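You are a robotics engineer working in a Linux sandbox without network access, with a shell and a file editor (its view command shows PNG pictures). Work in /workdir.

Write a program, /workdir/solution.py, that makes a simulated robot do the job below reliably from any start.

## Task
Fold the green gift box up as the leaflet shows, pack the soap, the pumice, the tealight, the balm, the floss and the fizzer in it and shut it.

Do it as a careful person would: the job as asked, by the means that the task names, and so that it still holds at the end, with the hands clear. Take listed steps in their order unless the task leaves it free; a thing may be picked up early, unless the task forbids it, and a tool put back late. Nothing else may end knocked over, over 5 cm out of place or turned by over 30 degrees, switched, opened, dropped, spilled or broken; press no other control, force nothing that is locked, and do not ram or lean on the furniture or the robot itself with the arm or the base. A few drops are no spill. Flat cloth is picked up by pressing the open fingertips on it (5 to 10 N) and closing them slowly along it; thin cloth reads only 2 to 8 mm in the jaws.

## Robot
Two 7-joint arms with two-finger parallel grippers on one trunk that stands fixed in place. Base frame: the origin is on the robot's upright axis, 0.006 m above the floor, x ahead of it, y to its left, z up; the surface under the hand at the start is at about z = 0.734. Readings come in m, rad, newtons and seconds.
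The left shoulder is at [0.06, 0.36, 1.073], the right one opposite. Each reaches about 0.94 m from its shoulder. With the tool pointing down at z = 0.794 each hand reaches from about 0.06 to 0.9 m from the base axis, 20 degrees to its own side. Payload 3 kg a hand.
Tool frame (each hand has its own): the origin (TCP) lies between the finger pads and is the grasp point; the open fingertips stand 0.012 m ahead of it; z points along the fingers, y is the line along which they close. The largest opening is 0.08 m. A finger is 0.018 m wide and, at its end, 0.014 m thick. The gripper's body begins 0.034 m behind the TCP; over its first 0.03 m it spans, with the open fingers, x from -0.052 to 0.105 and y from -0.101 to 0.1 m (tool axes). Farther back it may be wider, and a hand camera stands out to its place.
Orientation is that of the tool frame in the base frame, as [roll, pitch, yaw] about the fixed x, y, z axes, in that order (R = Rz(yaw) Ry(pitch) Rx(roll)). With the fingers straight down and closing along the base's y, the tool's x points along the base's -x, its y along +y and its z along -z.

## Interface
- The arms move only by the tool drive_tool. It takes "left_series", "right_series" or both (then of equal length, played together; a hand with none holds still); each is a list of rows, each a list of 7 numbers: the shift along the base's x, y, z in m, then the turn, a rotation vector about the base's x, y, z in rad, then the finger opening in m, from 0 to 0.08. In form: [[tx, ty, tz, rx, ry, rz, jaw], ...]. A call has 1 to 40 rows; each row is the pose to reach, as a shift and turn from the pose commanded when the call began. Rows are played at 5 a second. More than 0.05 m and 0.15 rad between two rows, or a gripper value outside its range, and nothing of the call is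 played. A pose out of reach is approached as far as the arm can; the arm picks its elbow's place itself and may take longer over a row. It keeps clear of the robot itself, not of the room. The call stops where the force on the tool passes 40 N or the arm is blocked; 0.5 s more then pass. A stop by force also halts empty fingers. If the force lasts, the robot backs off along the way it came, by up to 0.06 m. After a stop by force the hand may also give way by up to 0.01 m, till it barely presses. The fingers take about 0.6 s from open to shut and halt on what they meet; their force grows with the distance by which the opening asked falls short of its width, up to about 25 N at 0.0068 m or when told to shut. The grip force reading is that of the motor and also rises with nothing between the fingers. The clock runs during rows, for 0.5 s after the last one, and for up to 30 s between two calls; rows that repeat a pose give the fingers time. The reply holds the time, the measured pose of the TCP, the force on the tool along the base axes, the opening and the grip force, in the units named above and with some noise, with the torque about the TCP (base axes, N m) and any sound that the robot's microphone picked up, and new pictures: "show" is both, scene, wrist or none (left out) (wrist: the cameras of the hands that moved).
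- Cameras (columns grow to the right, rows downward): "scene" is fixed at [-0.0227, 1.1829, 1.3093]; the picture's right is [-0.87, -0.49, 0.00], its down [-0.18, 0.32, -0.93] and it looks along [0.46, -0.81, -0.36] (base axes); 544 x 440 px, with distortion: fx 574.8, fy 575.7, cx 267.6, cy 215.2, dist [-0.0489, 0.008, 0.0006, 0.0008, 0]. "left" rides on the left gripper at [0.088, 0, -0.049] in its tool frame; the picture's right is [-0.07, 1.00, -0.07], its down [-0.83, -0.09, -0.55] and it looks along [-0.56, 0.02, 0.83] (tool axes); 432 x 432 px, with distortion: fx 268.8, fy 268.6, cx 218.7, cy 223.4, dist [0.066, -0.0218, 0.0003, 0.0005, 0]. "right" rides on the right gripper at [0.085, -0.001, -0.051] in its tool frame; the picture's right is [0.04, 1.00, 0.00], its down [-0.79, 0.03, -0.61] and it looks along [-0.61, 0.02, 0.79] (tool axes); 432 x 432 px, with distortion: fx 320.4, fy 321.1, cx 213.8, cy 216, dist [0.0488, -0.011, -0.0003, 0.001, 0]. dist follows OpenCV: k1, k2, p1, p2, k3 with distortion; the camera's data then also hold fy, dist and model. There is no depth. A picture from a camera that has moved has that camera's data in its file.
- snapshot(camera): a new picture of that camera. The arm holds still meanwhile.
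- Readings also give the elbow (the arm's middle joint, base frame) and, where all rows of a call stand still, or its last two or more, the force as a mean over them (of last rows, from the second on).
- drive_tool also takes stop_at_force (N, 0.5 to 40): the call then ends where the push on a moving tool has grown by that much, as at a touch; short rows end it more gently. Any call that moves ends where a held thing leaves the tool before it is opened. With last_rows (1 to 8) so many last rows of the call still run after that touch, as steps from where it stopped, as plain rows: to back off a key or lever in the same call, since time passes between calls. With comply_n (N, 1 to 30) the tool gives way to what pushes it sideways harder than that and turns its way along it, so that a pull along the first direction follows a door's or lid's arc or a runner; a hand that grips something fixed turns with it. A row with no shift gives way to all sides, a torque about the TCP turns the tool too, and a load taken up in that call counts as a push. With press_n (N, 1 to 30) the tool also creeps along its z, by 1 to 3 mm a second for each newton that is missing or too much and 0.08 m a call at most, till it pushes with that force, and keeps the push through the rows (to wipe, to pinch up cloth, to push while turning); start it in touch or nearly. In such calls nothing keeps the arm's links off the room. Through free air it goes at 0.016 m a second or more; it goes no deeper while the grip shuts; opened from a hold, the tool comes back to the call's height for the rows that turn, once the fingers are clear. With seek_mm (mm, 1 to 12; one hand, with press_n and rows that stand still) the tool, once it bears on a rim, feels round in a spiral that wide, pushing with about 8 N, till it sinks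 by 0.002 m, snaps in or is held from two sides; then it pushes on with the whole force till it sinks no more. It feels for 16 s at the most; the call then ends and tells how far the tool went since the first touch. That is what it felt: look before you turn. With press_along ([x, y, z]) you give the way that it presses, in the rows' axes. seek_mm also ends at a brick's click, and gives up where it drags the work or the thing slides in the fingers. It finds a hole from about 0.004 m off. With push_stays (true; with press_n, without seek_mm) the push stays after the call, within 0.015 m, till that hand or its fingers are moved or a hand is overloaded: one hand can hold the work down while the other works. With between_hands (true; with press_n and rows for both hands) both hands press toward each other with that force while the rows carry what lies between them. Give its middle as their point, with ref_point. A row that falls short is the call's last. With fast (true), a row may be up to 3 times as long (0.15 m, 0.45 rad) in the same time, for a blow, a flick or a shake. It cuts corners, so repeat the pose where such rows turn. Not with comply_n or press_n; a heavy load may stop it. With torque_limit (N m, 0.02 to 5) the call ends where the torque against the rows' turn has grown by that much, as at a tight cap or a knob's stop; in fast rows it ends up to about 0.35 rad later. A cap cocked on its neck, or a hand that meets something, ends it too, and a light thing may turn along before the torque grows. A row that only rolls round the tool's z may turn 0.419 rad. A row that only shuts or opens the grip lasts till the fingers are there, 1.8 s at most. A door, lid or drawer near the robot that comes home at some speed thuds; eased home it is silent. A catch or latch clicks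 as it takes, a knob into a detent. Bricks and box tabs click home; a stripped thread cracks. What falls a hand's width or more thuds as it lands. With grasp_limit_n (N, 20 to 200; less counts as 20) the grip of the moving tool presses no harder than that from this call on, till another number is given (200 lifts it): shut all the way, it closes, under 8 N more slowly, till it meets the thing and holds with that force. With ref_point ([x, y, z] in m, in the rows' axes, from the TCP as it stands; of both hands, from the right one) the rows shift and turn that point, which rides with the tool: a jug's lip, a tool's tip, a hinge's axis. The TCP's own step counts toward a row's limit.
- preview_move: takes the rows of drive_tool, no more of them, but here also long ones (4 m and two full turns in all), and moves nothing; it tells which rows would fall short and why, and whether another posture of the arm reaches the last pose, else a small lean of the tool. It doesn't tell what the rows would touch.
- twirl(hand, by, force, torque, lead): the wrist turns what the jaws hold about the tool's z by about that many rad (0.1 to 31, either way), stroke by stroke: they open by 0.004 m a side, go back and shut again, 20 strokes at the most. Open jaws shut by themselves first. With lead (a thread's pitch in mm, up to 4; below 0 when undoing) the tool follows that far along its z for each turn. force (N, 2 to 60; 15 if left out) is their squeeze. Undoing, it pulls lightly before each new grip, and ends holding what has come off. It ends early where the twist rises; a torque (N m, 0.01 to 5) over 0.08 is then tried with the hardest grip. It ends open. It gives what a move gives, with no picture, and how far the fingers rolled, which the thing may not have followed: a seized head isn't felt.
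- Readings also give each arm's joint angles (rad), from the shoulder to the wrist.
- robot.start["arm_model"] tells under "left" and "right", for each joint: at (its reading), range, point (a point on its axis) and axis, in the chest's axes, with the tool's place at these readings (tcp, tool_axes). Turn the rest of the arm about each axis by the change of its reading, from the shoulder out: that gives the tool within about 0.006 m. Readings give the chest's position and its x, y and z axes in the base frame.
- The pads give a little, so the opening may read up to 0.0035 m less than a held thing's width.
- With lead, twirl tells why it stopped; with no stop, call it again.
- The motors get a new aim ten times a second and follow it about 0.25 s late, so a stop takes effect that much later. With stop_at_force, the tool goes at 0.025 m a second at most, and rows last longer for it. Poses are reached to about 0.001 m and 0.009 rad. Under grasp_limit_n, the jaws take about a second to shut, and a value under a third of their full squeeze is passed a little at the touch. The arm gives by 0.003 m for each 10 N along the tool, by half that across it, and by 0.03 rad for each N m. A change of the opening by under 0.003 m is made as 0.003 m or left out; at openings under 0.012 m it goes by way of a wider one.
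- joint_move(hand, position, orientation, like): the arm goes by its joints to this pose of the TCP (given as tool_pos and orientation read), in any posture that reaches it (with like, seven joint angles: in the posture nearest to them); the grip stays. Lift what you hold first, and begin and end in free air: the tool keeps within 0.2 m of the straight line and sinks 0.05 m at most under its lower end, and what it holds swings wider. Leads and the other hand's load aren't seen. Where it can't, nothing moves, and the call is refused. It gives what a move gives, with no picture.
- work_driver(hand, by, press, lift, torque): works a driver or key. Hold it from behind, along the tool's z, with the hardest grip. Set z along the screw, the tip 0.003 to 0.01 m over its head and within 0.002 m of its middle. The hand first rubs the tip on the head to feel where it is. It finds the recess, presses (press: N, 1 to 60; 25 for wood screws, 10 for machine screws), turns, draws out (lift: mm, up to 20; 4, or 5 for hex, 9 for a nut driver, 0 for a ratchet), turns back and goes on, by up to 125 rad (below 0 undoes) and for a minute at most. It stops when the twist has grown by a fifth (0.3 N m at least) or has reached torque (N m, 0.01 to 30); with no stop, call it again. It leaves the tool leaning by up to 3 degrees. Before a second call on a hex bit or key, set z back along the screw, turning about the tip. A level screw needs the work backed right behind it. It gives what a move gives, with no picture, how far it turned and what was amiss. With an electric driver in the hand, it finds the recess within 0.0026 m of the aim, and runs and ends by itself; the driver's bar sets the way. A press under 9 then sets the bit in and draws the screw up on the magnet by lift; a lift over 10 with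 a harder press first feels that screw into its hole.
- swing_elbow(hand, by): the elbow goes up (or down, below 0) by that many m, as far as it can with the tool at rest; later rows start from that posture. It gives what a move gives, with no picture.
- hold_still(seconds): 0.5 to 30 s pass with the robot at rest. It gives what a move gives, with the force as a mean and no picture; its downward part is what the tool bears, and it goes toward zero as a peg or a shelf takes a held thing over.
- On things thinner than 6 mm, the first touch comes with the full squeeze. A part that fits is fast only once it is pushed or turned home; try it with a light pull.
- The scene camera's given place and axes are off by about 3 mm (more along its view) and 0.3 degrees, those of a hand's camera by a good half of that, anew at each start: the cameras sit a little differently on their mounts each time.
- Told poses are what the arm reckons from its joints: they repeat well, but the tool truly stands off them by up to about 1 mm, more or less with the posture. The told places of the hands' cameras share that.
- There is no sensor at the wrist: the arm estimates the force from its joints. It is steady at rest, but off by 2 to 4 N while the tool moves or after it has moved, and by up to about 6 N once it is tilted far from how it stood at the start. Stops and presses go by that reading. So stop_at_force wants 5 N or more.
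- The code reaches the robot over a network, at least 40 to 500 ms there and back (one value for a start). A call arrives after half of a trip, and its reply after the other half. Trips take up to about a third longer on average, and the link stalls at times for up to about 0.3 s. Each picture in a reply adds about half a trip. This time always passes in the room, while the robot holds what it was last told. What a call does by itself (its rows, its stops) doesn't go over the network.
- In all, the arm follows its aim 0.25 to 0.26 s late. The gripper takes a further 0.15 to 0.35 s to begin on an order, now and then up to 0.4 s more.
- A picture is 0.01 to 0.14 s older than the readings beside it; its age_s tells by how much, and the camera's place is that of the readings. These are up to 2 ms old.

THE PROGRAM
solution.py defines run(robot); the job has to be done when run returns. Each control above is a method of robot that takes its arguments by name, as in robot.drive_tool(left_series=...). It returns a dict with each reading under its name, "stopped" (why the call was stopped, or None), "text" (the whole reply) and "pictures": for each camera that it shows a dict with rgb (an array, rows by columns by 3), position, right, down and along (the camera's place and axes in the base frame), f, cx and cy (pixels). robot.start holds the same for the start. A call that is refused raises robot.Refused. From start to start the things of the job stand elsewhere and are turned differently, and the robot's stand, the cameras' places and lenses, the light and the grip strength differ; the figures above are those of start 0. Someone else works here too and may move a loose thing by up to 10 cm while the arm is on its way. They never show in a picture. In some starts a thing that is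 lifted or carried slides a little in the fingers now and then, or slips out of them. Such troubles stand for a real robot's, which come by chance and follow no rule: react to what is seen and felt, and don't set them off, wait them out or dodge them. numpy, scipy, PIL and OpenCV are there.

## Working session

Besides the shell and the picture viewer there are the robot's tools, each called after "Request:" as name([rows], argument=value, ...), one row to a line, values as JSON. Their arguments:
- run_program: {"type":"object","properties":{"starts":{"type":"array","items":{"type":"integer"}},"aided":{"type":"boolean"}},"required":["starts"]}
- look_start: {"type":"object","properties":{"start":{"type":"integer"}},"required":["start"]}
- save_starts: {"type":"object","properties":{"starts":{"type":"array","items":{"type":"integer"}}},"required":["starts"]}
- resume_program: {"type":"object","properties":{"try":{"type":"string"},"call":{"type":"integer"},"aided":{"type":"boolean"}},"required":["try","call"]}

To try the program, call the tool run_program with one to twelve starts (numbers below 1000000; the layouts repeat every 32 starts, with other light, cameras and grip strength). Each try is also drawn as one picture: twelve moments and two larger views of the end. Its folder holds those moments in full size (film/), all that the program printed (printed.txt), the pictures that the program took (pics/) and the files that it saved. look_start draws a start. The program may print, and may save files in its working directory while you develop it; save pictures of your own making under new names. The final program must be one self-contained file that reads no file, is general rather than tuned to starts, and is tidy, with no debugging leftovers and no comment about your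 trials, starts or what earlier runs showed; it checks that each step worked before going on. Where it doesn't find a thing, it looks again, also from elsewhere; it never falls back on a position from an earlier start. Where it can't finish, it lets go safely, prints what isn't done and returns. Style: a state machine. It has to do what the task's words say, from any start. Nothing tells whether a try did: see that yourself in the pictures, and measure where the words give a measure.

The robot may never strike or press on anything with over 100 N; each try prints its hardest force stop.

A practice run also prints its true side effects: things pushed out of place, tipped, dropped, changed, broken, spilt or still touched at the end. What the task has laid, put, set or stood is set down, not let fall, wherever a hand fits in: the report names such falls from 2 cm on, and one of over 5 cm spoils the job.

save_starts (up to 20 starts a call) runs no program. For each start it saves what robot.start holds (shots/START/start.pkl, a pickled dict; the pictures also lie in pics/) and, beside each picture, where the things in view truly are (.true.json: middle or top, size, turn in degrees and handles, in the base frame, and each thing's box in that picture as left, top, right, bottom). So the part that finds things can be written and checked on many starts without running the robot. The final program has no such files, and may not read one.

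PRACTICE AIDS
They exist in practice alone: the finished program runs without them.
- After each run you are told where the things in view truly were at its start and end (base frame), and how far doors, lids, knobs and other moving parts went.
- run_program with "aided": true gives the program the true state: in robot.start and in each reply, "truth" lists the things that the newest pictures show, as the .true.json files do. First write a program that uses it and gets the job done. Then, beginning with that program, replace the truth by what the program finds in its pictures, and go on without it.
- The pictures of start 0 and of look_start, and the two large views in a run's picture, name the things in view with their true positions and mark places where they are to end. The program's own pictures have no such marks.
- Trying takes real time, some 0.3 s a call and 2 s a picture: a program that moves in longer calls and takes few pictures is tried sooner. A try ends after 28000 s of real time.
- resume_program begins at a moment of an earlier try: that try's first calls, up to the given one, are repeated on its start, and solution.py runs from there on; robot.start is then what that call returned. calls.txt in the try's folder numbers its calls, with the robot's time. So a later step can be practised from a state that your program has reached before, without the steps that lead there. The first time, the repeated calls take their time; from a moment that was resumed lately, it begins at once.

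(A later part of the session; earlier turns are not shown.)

```bash
cd /workdir && cat src/e_strokes.py
```

```text
# ---------------------------------------------------------------- strokes on the box

INNER_EDGE, OUTER_EDGE = (-HALF, 0, TIP), (HALF, 0, TIP)    # of the fingertips


def clamp(frame, k, x, y, z, tilt=0):
    """A hand's pose against the box's side, leaned inward if it is far away."""
    for lean in range(0, 25, 2):
        q = frame.side(k, x, y, z + 2 * HALF * sind(max(tilt - lean, -1.3)), tilt - lean, at=INNER_EDGE)
        if np.linalg.norm(from_shoulder(k, q[:3] - 207 * axes(q)[:, 2])) < REACH:
            break
    return q


def side_grip(box, frame, k, gap, z=0):
    """Hand k beside the box's side, this much higher than in the grip, when the box lies in that frame."""
    about = -1 if abs(wrap(box.yaw + 90)) > 100 else 1
    frame, fold = Frame(frame.origin, frame.yaw + 90 * (about - 1)), box.folds[f'{SIDE[about * k]} side']
    y = 45 if min(box.folds['left side'], box.folds['right side']) > 60 else 25 * about    # raised sides are slippery,
    if fold > 60:                                                                          # so push on the back ears
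        return clamp(frame, k, 93 + gap + max(gap, 0), y, 2.5 + z, 2)
    return clamp(frame, k, 91.5 + 37 * cosd(fold) + gap, y, 1.5 + z)


def feel_beside(arms, box):
    """Touch the table beside the box, to learn the hands' exact heights."""
    for z, step in ((60, 30), (5, 12), (-4.5, 1.6)):
        arms.go({k: side_grip(box, box, k, 8, z) for k in SIDE}, step, wait=1)
    for k in SIDE:
        if abs(3 - arms.held_up(k)) < 2:
            arms.correct(k, vec(0, 0, 3 - arms.held_up(k)))


def slide(arms, box, way):
    """Take the box between both hands and slide it through these frames."""
    for gap, z, step in ((8, 60, 30), (8, 6, 12), (8, 0, 2), (-1.8, 0, 3)):
        arms.go({k: side_grip(box, way[0], k, gap, z) for k in SIDE}, step)
    arms.go({k: [side_grip(box, frame, k, -1.8) for frame in way] for k in SIDE}, 11, 3.5, wait=1)
    for gap, z, step in ((7, 1.5, 5), (9, 60, 30)):
        arms.go({k: side_grip(box, way[-1], k, gap, z) for k in SIDE}, step)


def raise_side(arms, box, k, seconds):
    """Lift a side from under the table's edge and crease it well past upright."""
    def under(reach, z, y=-52, tilt=30):
        return box.side(k, 91.5 + reach, y, z, tilt, at=(-HALF, 0, 3))

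    def lifting(angle, y=-52):
        return under(37 * cosd(angle) + 1.5 * sind(angle), 37 * sind(angle), y)

    def pushing(angle, tilt=8, radius=29):
        c, s = cosd(angle), sind(angle)
        return box.side(k, 91.5 + radius * c + 1.5 * s, -10, 1.5 + radius * s - 1.5 * c, tilt, at=INNER_EDGE)

    def holding(z):
        return box.side(-k, 42, 40, z, 13, 30, OUTER_EDGE)

    arms.go({-k: [holding(60), holding(7)], k: [under(50, 60, tilt=12), under(50, 10)]}, 20)
    arms.go({-k: holding(-5), k: under(50, 0)}, 2.5)
    arms.go({k: [*map(lifting, range(0, 71, 10)), lifting(85, -30), pushing(112, 25), pushing(125, 15)]}, 5, 4)
    arms.go({k: [pushing(140), pushing(162)]}, 2, 4, wait=5 * seconds)
    arms.go({k: [pushing(140), pushing(115, radius=31), pushing(100, radius=55)]}, 8)
    arms.go({-k: holding(60), k: pushing(90, radius=80)}, 20)


def fold_ears(arms, box, k, ends):
    """Sweep a side's ears (-1 the front one, 1 the back one) round until they lie against it."""
    def holding(z):
        return box.side(-k, 60, 5, z, 5, 30, OUTER_EDGE)

    def sweep(end, angle, radius, corner, z, x=93):
        c, s = cosd(angle), sind(angle)
        return box.side(k, x - radius * s + 1.5 * c, end * (61 + radius * c + 1.5 * s), z, 8,
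                        at=(corner * HALF, -19 * end, -4))

    arms.go({-k: [holding(60), holding(7)], k: sweep(ends[0], 0, 24, -1, 80, 140)})
    arms.go({-k: holding(-3)}, 2.5)
    for end in ends:
        arms.go({k: [sweep(end, 0, 24, -1, z, 140) for z in (80, 32)]}, 20)
        arms.go({k: [sweep(end, *stage) for stage in (
            (0, 36, -1, 32), (30, 38, -1, 32), (60, 37, -1, 33), (90, 35, -1, 35),
            (105, 19, 1, 36), (125, 27, 1, 35), (145, 31, 1, 34), (160, 32, 1, 34))]}, 8, wait=12)
        arms.go({k: [sweep(end, *stage) for stage in ((120, 33, 1, 34), (80, 33, 1, 38), (70, 35, 1, 80))]}, 12)
    arms.go({-k: holding(60)}, 20)


def front_grip(box, k, z=12, jaw=0, y=-60.5):
    return box.side(k, 62, y, z, 11, jaw)


def roll_front(arms, box, k):
    """Raise the front wall, roll its top and inner wall over the ears and down inside, and pinch them together."""
    def holding(z):
        return box.side(-k, 36, 86, z, 6, 80, OUTER_EDGE)

    def under(y, z, x=87, tilt=35):
        return box.side(k, x, y, z, tilt, 36, (-HALF, 36.4, -2))

    def behind(wall, top, radius, gap=1.5):
        c, s = cosd(wall + top), sind(wall + top)
        return box.side(k, 50, -64 - 38 * cosd(wall) - radius * c - gap * s, 1.5 + 38 * sind(wall) + radius * s - gap * c,
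                        10, 40, (0, 20 + THICK, TIP))

    def cupping(wall, jaw=80, roll=30, gap=1.5, up=0):
        return box.side(k, 54, -64 - 38 * cosd(wall) - gap, max(1.5 + 38 * sind(wall), 15) + up, 10, jaw,
                        (0, -jaw / 2, TIP - 6), roll)

    def over(angle):
        c, s = cosd(angle), sind(angle)
        return box.side(k, 54 + angle / 10, -57 + 25 * c + 1.5 * s, 41 - 25 * s + 1.5 * c, 10, 40, (0, 20, TIP))

    def astride(inner, jaw, z=5):
        return front_grip(box, k, z, jaw, inner - jaw / 2)

    wall, creased = box.folds['front'], box.folds['top'] + box.folds['inner'] > 60
    approach = ([cupping(wall, gap=9, up=up) for up in (60, 5)] if creased else
                [under(-128, 80, 110, 15), under(-128, 10, 110)])
    arms.go({-k: [holding(60), holding(7)], k: approach}, 20)
    arms.go({-k: holding(-5)}, 2.5)
    if creased:
        arms.go({k: [*map(cupping, np.linspace(wall, 90, 6)), *(cupping(90, jaw, 34) for jaw in range(72, 31, -8))]}, 4, wait=1)
        arms.go({k: cupping(90, 32, 15)}, 3, 4)
    else:
        arms.go({k: [under(-128, -1, 110), *(under(*yz) for yz in (
            (-128, -1), (-126, 22), (-113, 44), (-95, 58), (-78, 63), (-62, 64)))]}, 6, wait=12)
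        arms.go({k: [under(-95, 58), under(-118, 45), under(-150, 45, 90), behind(30, 0, 35, 8)]}, 11)
        arms.go({k: [behind(60, 0, 35), behind(90, 0, 35, 5), behind(90, 20, 35), behind(90, 45, 36), behind(90, 70, 40),
                     over(0)]}, 3, 4)
    arms.go({k: [*map(over, (25, 50, 70)), astride(-42, 40, 10)]}, 3, 4)
    arms.go({k: [astride(-40, jaw) for jaw in (40, 36, 32, 28, 25)]}, 4, wait=1)
    arms.go({-k: holding(60)}, 15)
    for inner, jaw in ((-45.5, 20), (-49.5, 16), (-53.5, 12), (-57.5, 6)):
        arms.go({k: astride(inner, jaw)}, 3, wait=2)


def straddle_front(arms, box, k):
    arms.go({k: front_grip(box, k, 70, 34)})
    arms.go({k: front_grip(box, k, 5, 34)}, 12)
    arms.go({k: front_grip(box, k, 5, 13)}, wait=3)


def lock_front(arms, box, k):
    """With the double wall pinched so that its tabs meet their slots, press them home."""
    def pressing(z):
        return box.side(-k, 62, -58, z, 13, at=(0, 7, TIP))

    arms.go({-k: [pressing(70), pressing(50)], k: front_grip(box, k, 5)}, 15)
    arms.go({-k: pressing(34)}, 2.5, wait=2)
    arms.go({k: front_grip(box, k, 5, 13)}, wait=3)
    if 'click' not in arms.sounds:
        arms.go({-k: pressing(31)}, 1, wait=8)
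    arms.go({-k: [pressing(48), pressing(70)], k: [front_grip(box, k, z, 30) for z in (5, 70)]}, 8)


def take_front(arms, box, k, other, z=12):
    arms.go({k: [front_grip(box, k, 70, 30), front_grip(box, k, z, 30)], -k: other}, 20)
    arms.go({k: [front_grip(box, k, z, 14), front_grip(box, k, z)]}, wait=4)


def leave_front(arms, box, k, z=12):
    arms.go({k: front_grip(box, k, z, 30)}, wait=3)
    arms.go({k: front_grip(box, k, 70, 30)}, 20)


def draw(arms, box, way):
    """Take the box by the top of its front wall, clear of the lid and the things, and draw it through these frames."""
    k = -1 if wrap(box.yaw + 90) > 0 else 1
    aside = way[-1].side(-k, 300, 50, 195, 0, 80)
    arms.go({k: [front_grip(box, k, z, 30, -105) for z in (195, 70)], -k: aside}, 20)
    take_front(arms, box, k, aside, 26)
    arms.go({k: [front_grip(frame, k, 26) for frame in way]}, 8, 3, wait=1)
    leave_front(arms, way[-1], k, 26)


def crease_wing(arms, box, k):
    """Stand the back wall and lid up, pinch a wing and turn it inward."""
    def under(angle, x=100, tilt=35, jaw=80, radius=126):
        return box.side(k, x, 65.5 + radius * cosd(angle), radius * sind(angle) - 21.5, tilt, jaw, (-HALF, jaw / 2, TIP))

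    def pinching(angle, jaw=0, back=0):
        return box.side(k, 86.7 + 9 * cosd(angle), 64 - 9 * sind(angle), 117, 25, jaw, (-HALF, 0, TIP + back), swing=-angle)

    back = box.folds['back']
    take_front(arms, box, -k, box.side(k, 160, 110, 130, 20, 80))
    if back < 35:
        tipping = [swung(front_grip(box, -k), box.point(0, -65.5), box.turn[:, 0], angle) for angle in (0, 10, 20)]
        arms.go({-k: tipping}, turn=4)
        arms.go({k: [under(37, 140, 28), under(37)]}, 15)
        arms.go({-k: tipping[::-1]}, turn=4)
    else:
        arms.go({k: [under(37, 140, 28), under(min(back - 9, 37), 115), under(min(back - 9, 37))]}, 15)
    arms.go({-k: front_grip(box, -k, 10)})
    arms.go({k: [under(50), under(65), under(80, 98, 30), under(90, 96, 25, radius=138)]}, 10, wait=5)
    arms.go({k: [under(90, 96, 25, jaw, 138) for jaw in (70, 60, 50, 40, 30, 20, 12)] + [pinching(0)]}, wait=4)
    arms.go({k: list(map(pinching, range(15, 106, 15)))}, wait=12)
    arms.go({k: [pinching(80), pinching(60), pinching(60, 25)]}, wait=3)
    arms.go({k: pinching(60, 25, 60)}, 10)
    arms.go({k: box.side(k, 130, 50, 190, 5, 30)})
    leave_front(arms, box, -k)


def crease_flap(arms, box, k):
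    """Pinch the lid's flap from above and bend it inward."""
    def pinching(angle, jaw=0, roll=0, out=0, up=0):
        return box.side(k, 45, 64 + 156.3 * cosd(angle) + out, 1.5 + 156.3 * sind(angle) + up, 10, jaw, (0, 0, TIP + 4), roll)

    slope = box.folds['back'] + 0.76 * box.folds['lid']
    take_front(arms, box, -k, pinching(slope, 70, 0, 10, 70))
    arms.go({-k: front_grip(box, -k, 10), k: pinching(slope, 70, 0, 10)}, 15)
    arms.go({k: [pinching(slope, jaw, 0, min(10, jaw / 2 - 1.5)) for jaw in (50, 35, 28, 22, 16, 10, 3, 0)]}, wait=3)
    arms.go({k: [pinching(35, roll=15), pinching(22, roll=35)]}, 8, 5, wait=12)
    arms.go({k: [pinching(35), pinching(35, 40)]}, 8, 5, wait=3)
    arms.go({k: pinching(45, 40, up=70)}, 10)
    leave_front(arms, box, -k)


def ridge(slope):
    """Where (y, z) the crease between lid and flap is while the back wall stands and the lid slopes so."""
    return vec(64 - 118.3 * cosd(slope), 41 + 118.3 * sind(slope))


def lower_lid(arms, box, k):
    """Swing the lid over by its flap and lead it down with the wings squeezed between the sides."""
    def holding(z):
        return box.side(-k, 20, -60, z, 38, at=OUTER_EDGE, swing=-58)

    def leading(yz, x=48):
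        return leaned(k, box.side(k, x, *yz, 0, 66, (HALF, -33, TIP), -27, -90), box.point(k * x, *yz))

    def on_flap(back, lid, radius=13):
        turns = np.cumsum([back, lid, 60, -90])
        return vec(64, 1.5) + vec(38, 118.3, radius, 1.5) @ np.c_[cosd(turns), sind(turns)]

    def on_ridge(slope, squeeze=0):
        return leading(ridge(slope) + sag - (slope / 8, 0), 48 - squeeze)

    def on_wing(slope, squeeze=0):
        return box.side(-k, 107 - squeeze, *(ridge(slope) + sag - (0, 32)), 4, at=(-HALF, -THICK, TIP))

    soft = 0.9 * max(box.folds['lid'], 0)       # a lid that has been bent before gives way sooner than the back wall
    start, sag = on_flap(box.folds['back'], box.folds['lid']), soft * vec(0.6, -0.15)
    stages = [on_flap(back - soft, lid + soft, radius) for back, lid, radius in (
        (45, 2, 13), (57, 5, 13), (69, 8, 13), (80, 12, 13), (87, 17, 13), (90, 25, 11))]
    arms.go({-k: [holding(110), holding(52)], k: [leading(start + (22, 70)), leading(start + (22, 0))]})
    arms.go({-k: holding(31)}, 2.5)
    arms.go({k: [leading(start)] + [leading(yz) for yz in stages if yz[0] < start[0] - 5] + [on_ridge(54)]}, 9)
    arms.go({-k: [holding(70), box.side(-k, 145, -58, 85, 12, swing=-28), on_wing(54, -43), on_wing(54)]}, 20)
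    steps = ((54, 21), (44, 21), (34, 21), (24, 21), (23, 8))
    arms.go({k: [on_ridge(*step) for step in steps], -k: [on_wing(*step) for step in steps]}, 4)


def at_front(box, k, y, z):
    return box.side(k, 15, y, z, 15, 80, INNER_EDGE, swing=-90)


def tuck_flap(arms, box, k):
    """While one hand cages the lid and the back wall, the other pushes the flap in behind the front wall."""
    def caging(slope, up=0, back=0):
        q = box.side(-k, -8, 65.5, 0, 8, 80, (-HALF, 40, TIP), -22, 45)
        _, y, z = box.local(finger(q, -k)).T
        return shifted(q, box.turn @ (0, back, up + np.max(41 + (64 - y) * sind(slope) / cosd(slope) - z)))

    def on_flap(angle):
        c, s = cosd(angle - 20), sind(angle - 20)
        return at_front(box, k, *(ridge(20) + (-22 * c - 1.5 * s, -1.5 - 22 * s + 1.5 * c)))

    arms.go({-k: [raised(arms.aim[-k], box.origin[2] + 110), caging(20, 60, 24), caging(20, 6, 24)]}, 15)
    arms.go({-k: caging(20)}, 3)
    arms.go({k: [raised(arms.aim[k], box.origin[2] + 115), at_front(box, k, -72, 100), at_front(box, k, -72, 78)]}, 15)
    arms.go({k: list(map(on_flap, (60, 75, 90, 112)))}, 4, wait=1)
    arms.go({k: at_front(box, k, -49, 44), -k: caging(10, -2)}, 2, wait=1)
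    arms.go({k: [at_front(box, k, -62, 50), at_front(box, k, -62, 80)], -k: caging(6, -2)}, 8)
    arms.go({-k: caging(6, 10, 5)}, 8)
    arms.go({-k: shifted(caging(6, 110, 10), -60 * k * box.turn[:, 0])}, 15)


def press_lid(arms, box, k):
    """Press the lid home near its front."""
    arms.go({k: [at_front(box, k, -40, 80), at_front(box, k, -40, 62)]}, 12)
    arms.go({k: at_front(box, k, -40, 39.5)}, 2.5, wait=6)
    arms.go({k: at_front(box, k, -40, 100)}, 12)
```

```bash
cd /workdir && cat src/a_geometry.py src/b_box.py
```

```text
"""Fold the green gift box, pack the six things in it and shut it.

Lengths are in mm and angles in degrees. The box's own frame has its origin on the table under
the middle of its floor, x to the right and y toward the lid. A hand's pose is the vector
[x, y, z, heading, tilt, roll, jaw]; the heading is the side on which its camera stands.
"""
import copy
import itertools
import re
from collections import Counter
from contextlib import suppress
from dataclasses import dataclass, replace

import cv2
import numpy as np
from scipy.ndimage import map_coordinates
from scipy.optimize import minimize
from scipy.spatial import ConvexHull
from scipy.spatial.transform import Rotation

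SIDE = {-1: 'left', 1: 'right'}
FLIP = np.diag([1.0, -1.0, -1.0])
TIP, HALF, THICK = 12.0, 8.7, 13.5      # a fingertip's lead on the TCP, half width and thickness
REACH = 785                             # how far from its shoulder an upright hand works
WEIGHTS = (1, 2.5, 1.5)                 # how much brightness, red to green and green to blue count in an edge


class Trouble(Exception):
    """A step went wrong and may be tried again."""


class GiveUp(Exception):
    """The job can't be finished."""


# ---------------------------------------------------------------- geometry

def vec(*values):
    return np.array(values, float)


def unit(v):
    return v / np.linalg.norm(v, axis=-1, keepdims=True)


def cosd(angle):
    return np.cos(np.radians(angle))


def sind(angle):
    return np.sin(np.radians(angle))


def wrap(angle, period=360):
    return (angle + period / 2) % period - period / 2


def rz(angle):
    c, s = cosd(angle), sind(angle)
    return np.array([[c, -s, 0], [s, c, 0], [0, 0, 1]])


def axes(q):
    """The tool's axes in a pose."""
    return Rotation.from_euler('ZYX', q[3:6], degrees=True).as_matrix() @ FLIP


def angles(tool_axes, near):
    """Heading (the one nearest to `near`), tilt and roll of these tool axes."""
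    heading, tilt, roll = Rotation.from_matrix(tool_axes @ FLIP).as_euler('ZYX', degrees=True)
    return near + wrap(heading - near), tilt, roll


def pose(point, heading=180, tilt=0, roll=0, jaw=0, at=(0, 0, TIP)):
    """The pose that puts the tool's point `at` on `point`."""
    q = vec(0, 0, 0, heading, tilt, roll, jaw)
    q[:3] = np.asarray(point) - axes(q) @ at
    return q


def shifted(q, shift):
    return np.r_[q[:3] + shift, q[3:]]


def opened(q, jaw):
    return np.r_[q[:6], np.clip(jaw, 0, 80)]


def raised(q, z):
    return shifted(q, (0, 0, max(z - q[2], 0)))


def swung(q, point, axis, angle):
    """The pose turned about a line."""
    turn = Rotation.from_rotvec(np.radians(angle) * axis).as_matrix()
    return np.r_[point + turn @ (q[:3] - point), angles(turn @ axes(q), q[3]), q[6]]


def from_shoulder(k, point):
    return np.r_[point[:2] - (60, -360 * k), 0]


def leaned(k, q, point):
    """The pose, leaned about the point toward the shoulder as far as the arm's reach needs."""
    axis = unit(np.cross(from_shoulder(k, q), (0, 0, 1)))
    for angle in range(0, 41, 2):
        lean = swung(q, point, axis, angle)
        if np.linalg.norm(from_shoulder(k, lean[:3] - 207 * axes(lean)[:, 2])) < REACH:
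            break
    return lean


def finger(q, sign, rise=0):
    """Points round one finger, that far up from its tip."""
    corners = [(x, sign * (q[6] / 2 + y), TIP - rise) for x in (-HALF, 0, HALF) for y in (0, THICK + 0.35 * rise)]
    return q[:3] + np.array(corners) @ axes(q).T


class Frame:
    """A frame that lies on the table."""

    def __init__(self, origin, yaw):
        self.origin, self.yaw, self.turn = np.array(origin, float), yaw, rz(yaw)

    def point(self, x, y, z=0):
        return self.origin + self.turn @ vec(x, y, z)

    def local(self, points):
        return (points - self.origin) @ self.turn

    def toward(self, other, share):
        return Frame(self.origin + share * (other.origin - self.origin),
                     self.yaw + share * wrap(other.yaw - self.yaw))

    def side(self, k, x, y, z, tilt=0, jaw=0, at=(0, 0, TIP), roll=0, swing=0):
        """A pose of the hand on side k (-1 left, 1 right), mirrored for the left one.

        Unswung, the camera points outward; `at` is (outward, toward the lid, along the fingers).
        """
        heading = 180 + wrap(self.yaw + 90) + k * (90 + swing)
        return pose(self.point(k * x, y, z), heading, tilt, k * roll, jaw, (at[0], -k * at[1], at[2]))


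def robust_step(misfit, guess, spread, noise):
    """A better guess, with little heed to misfits beyond the noise; `spread` is how far it is apt to lie from 0."""
    now = misfit(guess)
    slopes = np.column_stack([misfit(guess + nudge) - now for nudge in 0.01 * np.eye(len(guess))]) / 0.01
    step, prior = np.zeros(len(guess)), (3 / spread) ** 2
    for scale in noise * np.geomspace(3, 1, 12):
        weighted = slopes.T / (1 + ((now + slopes @ step) / scale) ** 2)
        step = -np.linalg.solve(weighted @ slopes + np.diag(prior), weighted @ now + prior * guess)
    return guess + step


def read(image, pixels, order=1):
    return map_coordinates(image, [pixels[..., 1], pixels[..., 0]], order=order, mode='nearest')


class View:
    """A picture from a hand's camera, less the part that its fingers hide."""

    def __init__(self, picture, hand, shift=0):
        self.eye = 1000 * np.asarray(picture['position'], float) + shift
        self.axes = np.column_stack([picture['right'], picture['down'], picture['along']])
        self.focal = vec(picture['f'], picture.get('fy', picture['f']))
        self.centre = vec(picture['cx'], picture['cy'])
        self.dist = picture.get('dist', np.zeros(5))
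        r, g, b = np.moveaxis(np.log(cv2.GaussianBlur(np.float32(picture['rgb']), (0, 0), 0.7) + 10), 2, 0)
        flanks = [(8, sign * (hand[6] / 2 + y), z) for sign in (-1, 1) for y in (10, 12) for z in (-10, -13, -16)]
        white = self.project(hand[:3] + flanks @ axes(hand).T)      # the fingers' pale flanks show the colour cast
        self.colour = np.dstack([image - np.median(read(image, white)) for image in ((r + g) / 2, r - g, g - b)])
        self.clear = np.ones(r.shape, np.uint8)
        for sign in (-1, 1):
            outline = self.project(np.r_[finger(hand, sign, -2), finger(hand, sign, 45)])
            cv2.fillConvexPoly(self.clear, cv2.convexHull(np.int32(outline)), 0)
        self.clear = cv2.erode(self.clear, np.ones((13, 13)), borderValue=0)
        card = np.median(np.r_[(g - r)[(g - r > 0.14) & (g - b > 0.05)], np.full(500, 0.36)])
        self.green = np.float32(np.clip(np.minimum(g - r - 0.45 * card, g - b + 0.2) / (0.4 * card), -1, 1) * self.clear)
        self.green_shape = cv2.morphologyEx(self.green, cv2.MORPH_CLOSE, np.ones((7, 7)))[::2, ::2]

    def corrected(self, error):
        """The view with its camera shifted (three lengths) and turned (three angles) in its own axes."""
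        view = copy.copy(self)
        view.eye = self.eye + self.axes @ error[:3]
        view.axes = self.axes @ Rotation.from_rotvec(error[3:], degrees=True).as_matrix()
        return view

    def project(self, points):
        seen = (points - self.eye) @ self.axes
        x, y = np.moveaxis(np.clip(seen[..., :2] / np.maximum(seen[..., 2:], 1), -1.3, 1.3), -1, 0)
        k1, k2, p1, p2, k3 = self.dist
        r = x * x + y * y
        gain = 1 + r * (k1 + r * (k2 + r * k3))
        return self.centre + self.focal * np.stack(
            [x * gain + 2 * p1 * x * y + p2 * (r + 2 * x * x),
             y * gain + 2 * p2 * x * y + p1 * (r + 2 * y * y)], -1)

    def shows(self, pixels):
        return read(self.clear, pixels, order=0) > 0

    def plan(self, image, xs, ys, z):
        """The image laid out on a level plane (rows along x), and where it is known."""
        x, y = np.meshgrid(xs, ys, indexing='ij')
        pixels = self.project(np.dstack([x, y, np.full(x.shape, z)])).astype(np.float32)
        return (cv2.remap(image, pixels, None, cv2.INTER_LINEAR, borderMode=cv2.BORDER_REPLICATE),
                self.shows(pixels))


def find_table_edge(groups, z, nearest, farthest):
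    """The frame on the table's front edge: the line that is an edge in each group of views."""
    xs, ys = np.arange(180, 680, 1.5), np.arange(-540, 541, 6.0)
    slopes = np.tan(np.radians(np.arange(-12, 12.1, 0.2)))
    rows = np.arange(len(xs))[:, None] + slopes[:, None, None] * ys / 1.5
    columns = np.broadcast_to(np.arange(len(ys)), rows.shape)
    score = (xs > nearest) & (xs < farthest)
    for group in groups:
        total, count = 0, 0
        for view in group:
            image, known = view.plan(view.colour, xs, ys, z)
            rise = np.linalg.norm(np.gradient(cv2.GaussianBlur(image, (0, 0), 1.5), axis=0) * WEIGHTS, axis=2)
            total, count = total + np.tanh(rise / 0.05) * known, count + known
        total, count = (map_coordinates(np.float32(a), [rows, columns], order=1).sum(2) for a in (total, count))
        score = score * (total + 8) / (count + 30)
    slope, row = np.unravel_index(score.argmax(), score.shape)
    return Frame((xs[row], 0, z), -90 - np.degrees(np.arctan(slopes[slope])))


# ---------------------------------------------------------------- seeing the box

class Panel:
    """One convex piece of the 3 mm card as it lies in the flat blank; its first edge is its crease."""

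    def __init__(self, parent, corners, creases=(0,)):
        self.parent = parent
        self.corners = np.c_[np.array(corners, float), np.zeros(len(corners))]
        steps = np.roll(self.corners, -1, 0) - self.corners
        outward = unit(np.cross(steps, (0, 0, 1)))
        outward *= np.sign(outward[0] @ (self.corners[0] - self.corners.mean(0)))
        self.axis = np.cross((0, 0, 1), outward[0])
        self.solid = np.r_[self.corners + (0, 0, 1.5), self.corners - (0, 0, 1.5)]
        self.normals = np.r_[outward, [(0, 0, 1), (0, 0, -1)]]
        self.offsets = np.r_[np.sum(outward * self.corners, 1), 1.5, 1.5]
        self.is_green = np.r_[np.isin(np.arange(len(corners)), creases), True, True]
        counts = np.maximum(np.linalg.norm(steps, axis=1) // 4, 1).astype(int)
        edge = np.repeat(np.arange(len(corners)), counts)
        share = np.concatenate([(np.arange(n) + 0.5) / n for n in counts])
        self.rim = self.corners[edge] + share[:, None] * steps[edge]
        self.rim_along, self.rim_out = unit(steps)[edge], outward[edge]

    def hit(self, eye, rays):
        """How far along each ray it meets the card, and whether the card is green there."""
        slope = rays @ self.normals.T + 1e-9
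        reach = (self.offsets - self.normals @ eye) / slope
        entry = np.where(slope < 0, reach, -np.inf)
        met = entry.max(1) < np.where(slope > 0, reach, np.inf).min(1)
        return np.where(met, entry.max(1), np.inf), met & self.is_green[entry.argmax(1)]


def cut_blank():
    def strip(parent, y0, y1, half0, half1, creases=(0, 2)):
        return Panel(parent, [(-half0, y0), (half0, y0), (half1, y1), (-half1, y1)], creases)

    panels = {'floor': strip(None, -64, 64, 91.5, 91.5, range(4)),
              'front': strip('floor', -64, -102, 92.5, 92.5),
              'top': strip('front', -102, -109, 88, 88),
              'inner': strip('top', -109, -144, 88, 85.5, (0,)),
              'back': strip('floor', 64, 102, 91.5, 91.5),
              'lid': strip('back', 102, 220.3, 86.7, 86.7, range(4)),
              'flap': strip('lid', 220.3, 249, 81, 70.5, (0,))}
    for k, side in SIDE.items():
        for name, parent, corners, creases in (
                ('side', 'floor', [(91.5, -61), (91.5, 61), (128.5, 61), (128.5, -61)], (0, 1, 3)),
                ('front ear', f'{side} side', [(95, -61), (126.7, -61), (126.7, -89), (117.5, -109), (95, -109)], (0,)),
                ('back ear', f'{side} side', [(95, 61), (126.7, 61), (126.7, 87), (117.5, 106), (95, 106)], (0,)),
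                ('wing', 'lid', [(86.7, 107.5), (86.7, 213), (116, 202), (116, 141), (108, 126), (99, 114)], (0,))):
            panels[f'{side} {name}'] = Panel(parent, np.array(corners) * (k, 1), creases)
    return panels


PANELS = cut_blank()


class Box(Frame):
    """The box's place on the table and the angle of each crease."""

    def __init__(self, origin, yaw, folds=None):
        super().__init__(origin, yaw)
        self.folds = dict(folds or dict.fromkeys(PANELS, 0.0))

    def changed(self, names, change):
        """The box after a change of x, y, z, yaw and the named creases."""
        folds = {name: self.folds[name] + by for name, by in zip(names, change[4:])}
        return Box(self.origin + change[:3], self.yaw + change[3], self.folds | folds)

    def folded(self, folds):
        return Box(self.origin, self.yaw, self.folds | folds)

    def is_begun(self):
        return any(self.folds.values())

    def lid_turn(self):
        return self.folds['back'] + self.folds['lid']

    def frames(self):
        """The turn and shift that carry each panel from the flat blank into the room."""
        frames = {None: (self.turn, self.origin + (0, 0, 1.5))}
        turns = Rotation.from_rotvec([p.axis * self.folds[n] for n, p in PANELS.items()], degrees=True)
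        for (name, panel), fold in zip(PANELS.items(), turns.as_matrix()):
            turn, shift = frames[panel.parent]
            frames[name] = turn @ fold, shift + turn @ (panel.corners[0] - fold @ panel.corners[0])
        del frames[None]
        return frames

    def solids(self):
        return [PANELS[name].solid @ turn.T + shift for name, (turn, shift) in self.frames().items()]

    def distance(self, points):
        """How far the points lie outside of it, seen from above."""
        hulls = [ConvexHull(solid[:, :2]).equations for solid in self.solids()]
        return np.min([np.max(points[..., :2] @ hull[:, :2].T + hull[:, 2], -1) for hull in hulls], 0)

    def cover(self, views):
        """How much more green than other ground the box's shape covers in the views."""
        solids, total = self.solids(), 0
        ends = np.cumsum([len(solid) for solid in solids])[:-1]
        for view in views:
            mask = np.zeros(view.green_shape.shape, np.uint8)
            for pixels in np.split(np.int32(8 * view.project(np.concatenate(solids))), ends):
                cv2.fillConvexPoly(mask, cv2.convexHull(pixels), 1, shift=4)
            total += view.green_shape[mask > 0].sum()
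        return total

    def edges(self, view, names=PANELS):
        """Where the view should show green ending: rim points by panel, pixels, outward normals."""
        frames, owners, rims, points, steps = self.frames(), [], [], [], []
        for name in names:
            panel, (turn, shift) = PANELS[name], frames[name]
            eye = (view.eye - shift) @ turn
            rim = panel.rim + (0, 0, 1.5 * np.sign(eye[2]))
            step = unit(np.cross(rim - eye, panel.rim_along))
            step *= np.sign(np.sum(step * panel.rim_out, 1, keepdims=True) + 1e-9)
            owners += [name] * len(rim)
            rims.append(rim)
            points.append(rim @ turn.T + shift)
            steps.append(step @ turn.T)
        owners, rims, points, steps = np.array(owners), *map(np.concatenate, (rims, points, steps))
        rays = np.r_[points - 1.3 * steps, points + 1.3 * steps] - view.eye
        reach, green = map(np.array, zip(*(PANELS[name].hit((view.eye - shift) @ turn, rays @ turn)
                                           for name, (turn, shift) in frames.items())))
        first = reach.argmin(0)
        inside, outside = np.split(green[first, np.arange(len(rays))], 2)
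        pixels = view.project(points)
        keep = inside & ~outside & (np.array(list(frames))[first[:len(points)]] == owners) & view.shows(pixels)
        return ({name: rims[keep & (owners == name)] for name in names}, pixels[keep],
                unit(view.project((points + steps)[keep]) - pixels[keep]))

    def support(self, views, names=PANELS):
        """The share of these panels' expected edges that the views bear out."""
        gaps = np.concatenate([edge_gaps(view, *self.edges(view, names)[1:], 2.0) for view in views])
        return np.isfinite(gaps).sum() / (len(gaps) + 4)

    def matches(self, view, reach):
        """Rim points by panel, the pixels at which the view shows them, and the edges' normals."""
        rims, pixels, normals = self.edges(view)
        return rims, pixels + edge_gaps(view, pixels, normals, reach)[:, None] * normals, normals

    def misfit(self, views, matches):
        frames, parts = self.frames(), []
        for view, (rims, found, normals) in zip(views, matches):
            points = np.concatenate([rim @ frames[name][0].T + frames[name][1] for name, rim in rims.items()])
            parts.append(np.nan_to_num(np.sum((view.project(points) - found) * normals, 1)))
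        return np.concatenate(parts)

    def snapped(self, views, names=(), z_spread=0.01):
        """The box with its place and the named creases fitted to the nearest edges."""
        spread = np.r_[30, 30, z_spread, np.full(1 + len(names), 30)]
        return self.changed(names, adjust(lambda by: (self.changed(names, by), views), spread))

    def fitted(self, views, names=()):
        """The box that fits the views, searched for from this one."""
        box, best = self, self.cover(views)
        outer = [name for name in names if 'ear' not in name]
        for size in (8, 4, 2):
            moves = np.diag(size * np.r_[1, 1, 0, 0.5, np.ones(len(outer))])
            for _ in range(12):
                before = best
                for move in np.r_[moves, -moves]:
                    trial = box.changed(outer, move)
                    cover = trial.cover(views)
                    if cover > best + 5 and all(trial.folds[name] >= min(-8, box.folds[name]) for name in outer):
                        box, best = trial, cover
                if best == before:
                    break
        box = box.snapped(views, outer)
        for name in names:
            if name.startswith(('left', 'right', 'flap')):
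                trials = [box.folded({name: angle}) for angle in range(-48 if 'ear' in name else 0, 109, 3)]
                box = max(trials, key=lambda t: t.support(views, [name]) - abs(t.folds[name] - self.folds[name]) / 400)
        return box.snapped(views, names)

    def merit(self, views):
        return self.cover(views) * (1 + self.support(views))

    def found_in(self, views):
        """A box of this shape anywhere in these views of the table, roughly; or None."""
        xs, ys, z = np.arange(150, 1100, 4.0), np.arange(-750, 750, 4.0), self.origin[2]
        plans = [view.plan(view.green, xs, ys, z + 3) for view in views]
        green = np.float32(sum(image * known for image, known in plans) / (0.01 + sum(known for _, known in plans)))
        found = []
        for yaw in range(-180, 180, 4):
            shape = np.zeros((141, 141), np.float32)
            for solid in Box((0, 0, 0), yaw, self.folds).solids():
                cv2.fillConvexPoly(shape, cv2.convexHull(np.int32(np.round(solid[:, 1::-1] / 4 + 70))), 1)
            match = cv2.filter2D(green, -1, shape / shape.sum(), borderType=cv2.BORDER_CONSTANT)
            row, column = np.unravel_index(match.argmax(), match.shape)
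            found.append((match.max(), xs[row], ys[column], yaw))
        score, x, y, yaw = max(found)
        return Box((x, y, z), yaw, self.folds) if score > 0.5 else None


def edge_gaps(view, pixels, normals, reach):
    """How far along each normal green ends in the picture; nan where it doesn't within reach."""
    steps = np.arange(-reach, reach + 0.1, 0.5)
    green = read(view.green, pixels[:, None] + steps[:, None] * normals[:, None])
    before, after = green[:, :-1], green[:, 1:]
    gaps = np.where((before > 0) & (after <= 0), steps[:-1] + 0.5 * before / np.maximum(before - after, 1e-6), np.inf)
    gaps = gaps[np.arange(len(gaps)), np.abs(gaps).argmin(1)]
    return np.where(np.isfinite(gaps), gaps, np.nan)


def adjust(scene, spread):
    """The values for which the box and the views that `scene` makes of them agree best."""
    guess = np.zeros(len(spread))
    for reach in (11, 7, 4, 3):
        box, views = scene(guess)
        matches = [box.matches(view, reach) for view in views]
        guess = robust_step(lambda by: Box.misfit(*scene(by), matches), guess, spread, reach / 4)
    return guess


def camera_errors(blank, views):
    """How far each hand's camera is off its told place, from views (left, right, left ...) of the flat blank."""
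    def scene(guess):
        errors = np.split(guess, [6, 12])
        return blank.changed((), errors[2]), [view.corrected(errors[i % 2]) for i, view in enumerate(views)]

    return dict(zip(SIDE, np.split(adjust(scene, np.r_[np.tile([2, 2, 3, 0.2, 0.2, 0.2], 2), 30, 30, 0.2, 30]), [6, 12])))


def hand_error(blank, view):
    """How far a hand is off its reckoned place, from its view of the flat blank."""
    error = adjust(lambda by: (blank, [view.corrected(by)]), vec(9, 9, 9, 0.01, 0.01, 0.01))
    if blank.support([view.corrected(error)]) < 0.5:
        raise Trouble('the box is no longer where it was')
    return view.axes @ error[:3]
```

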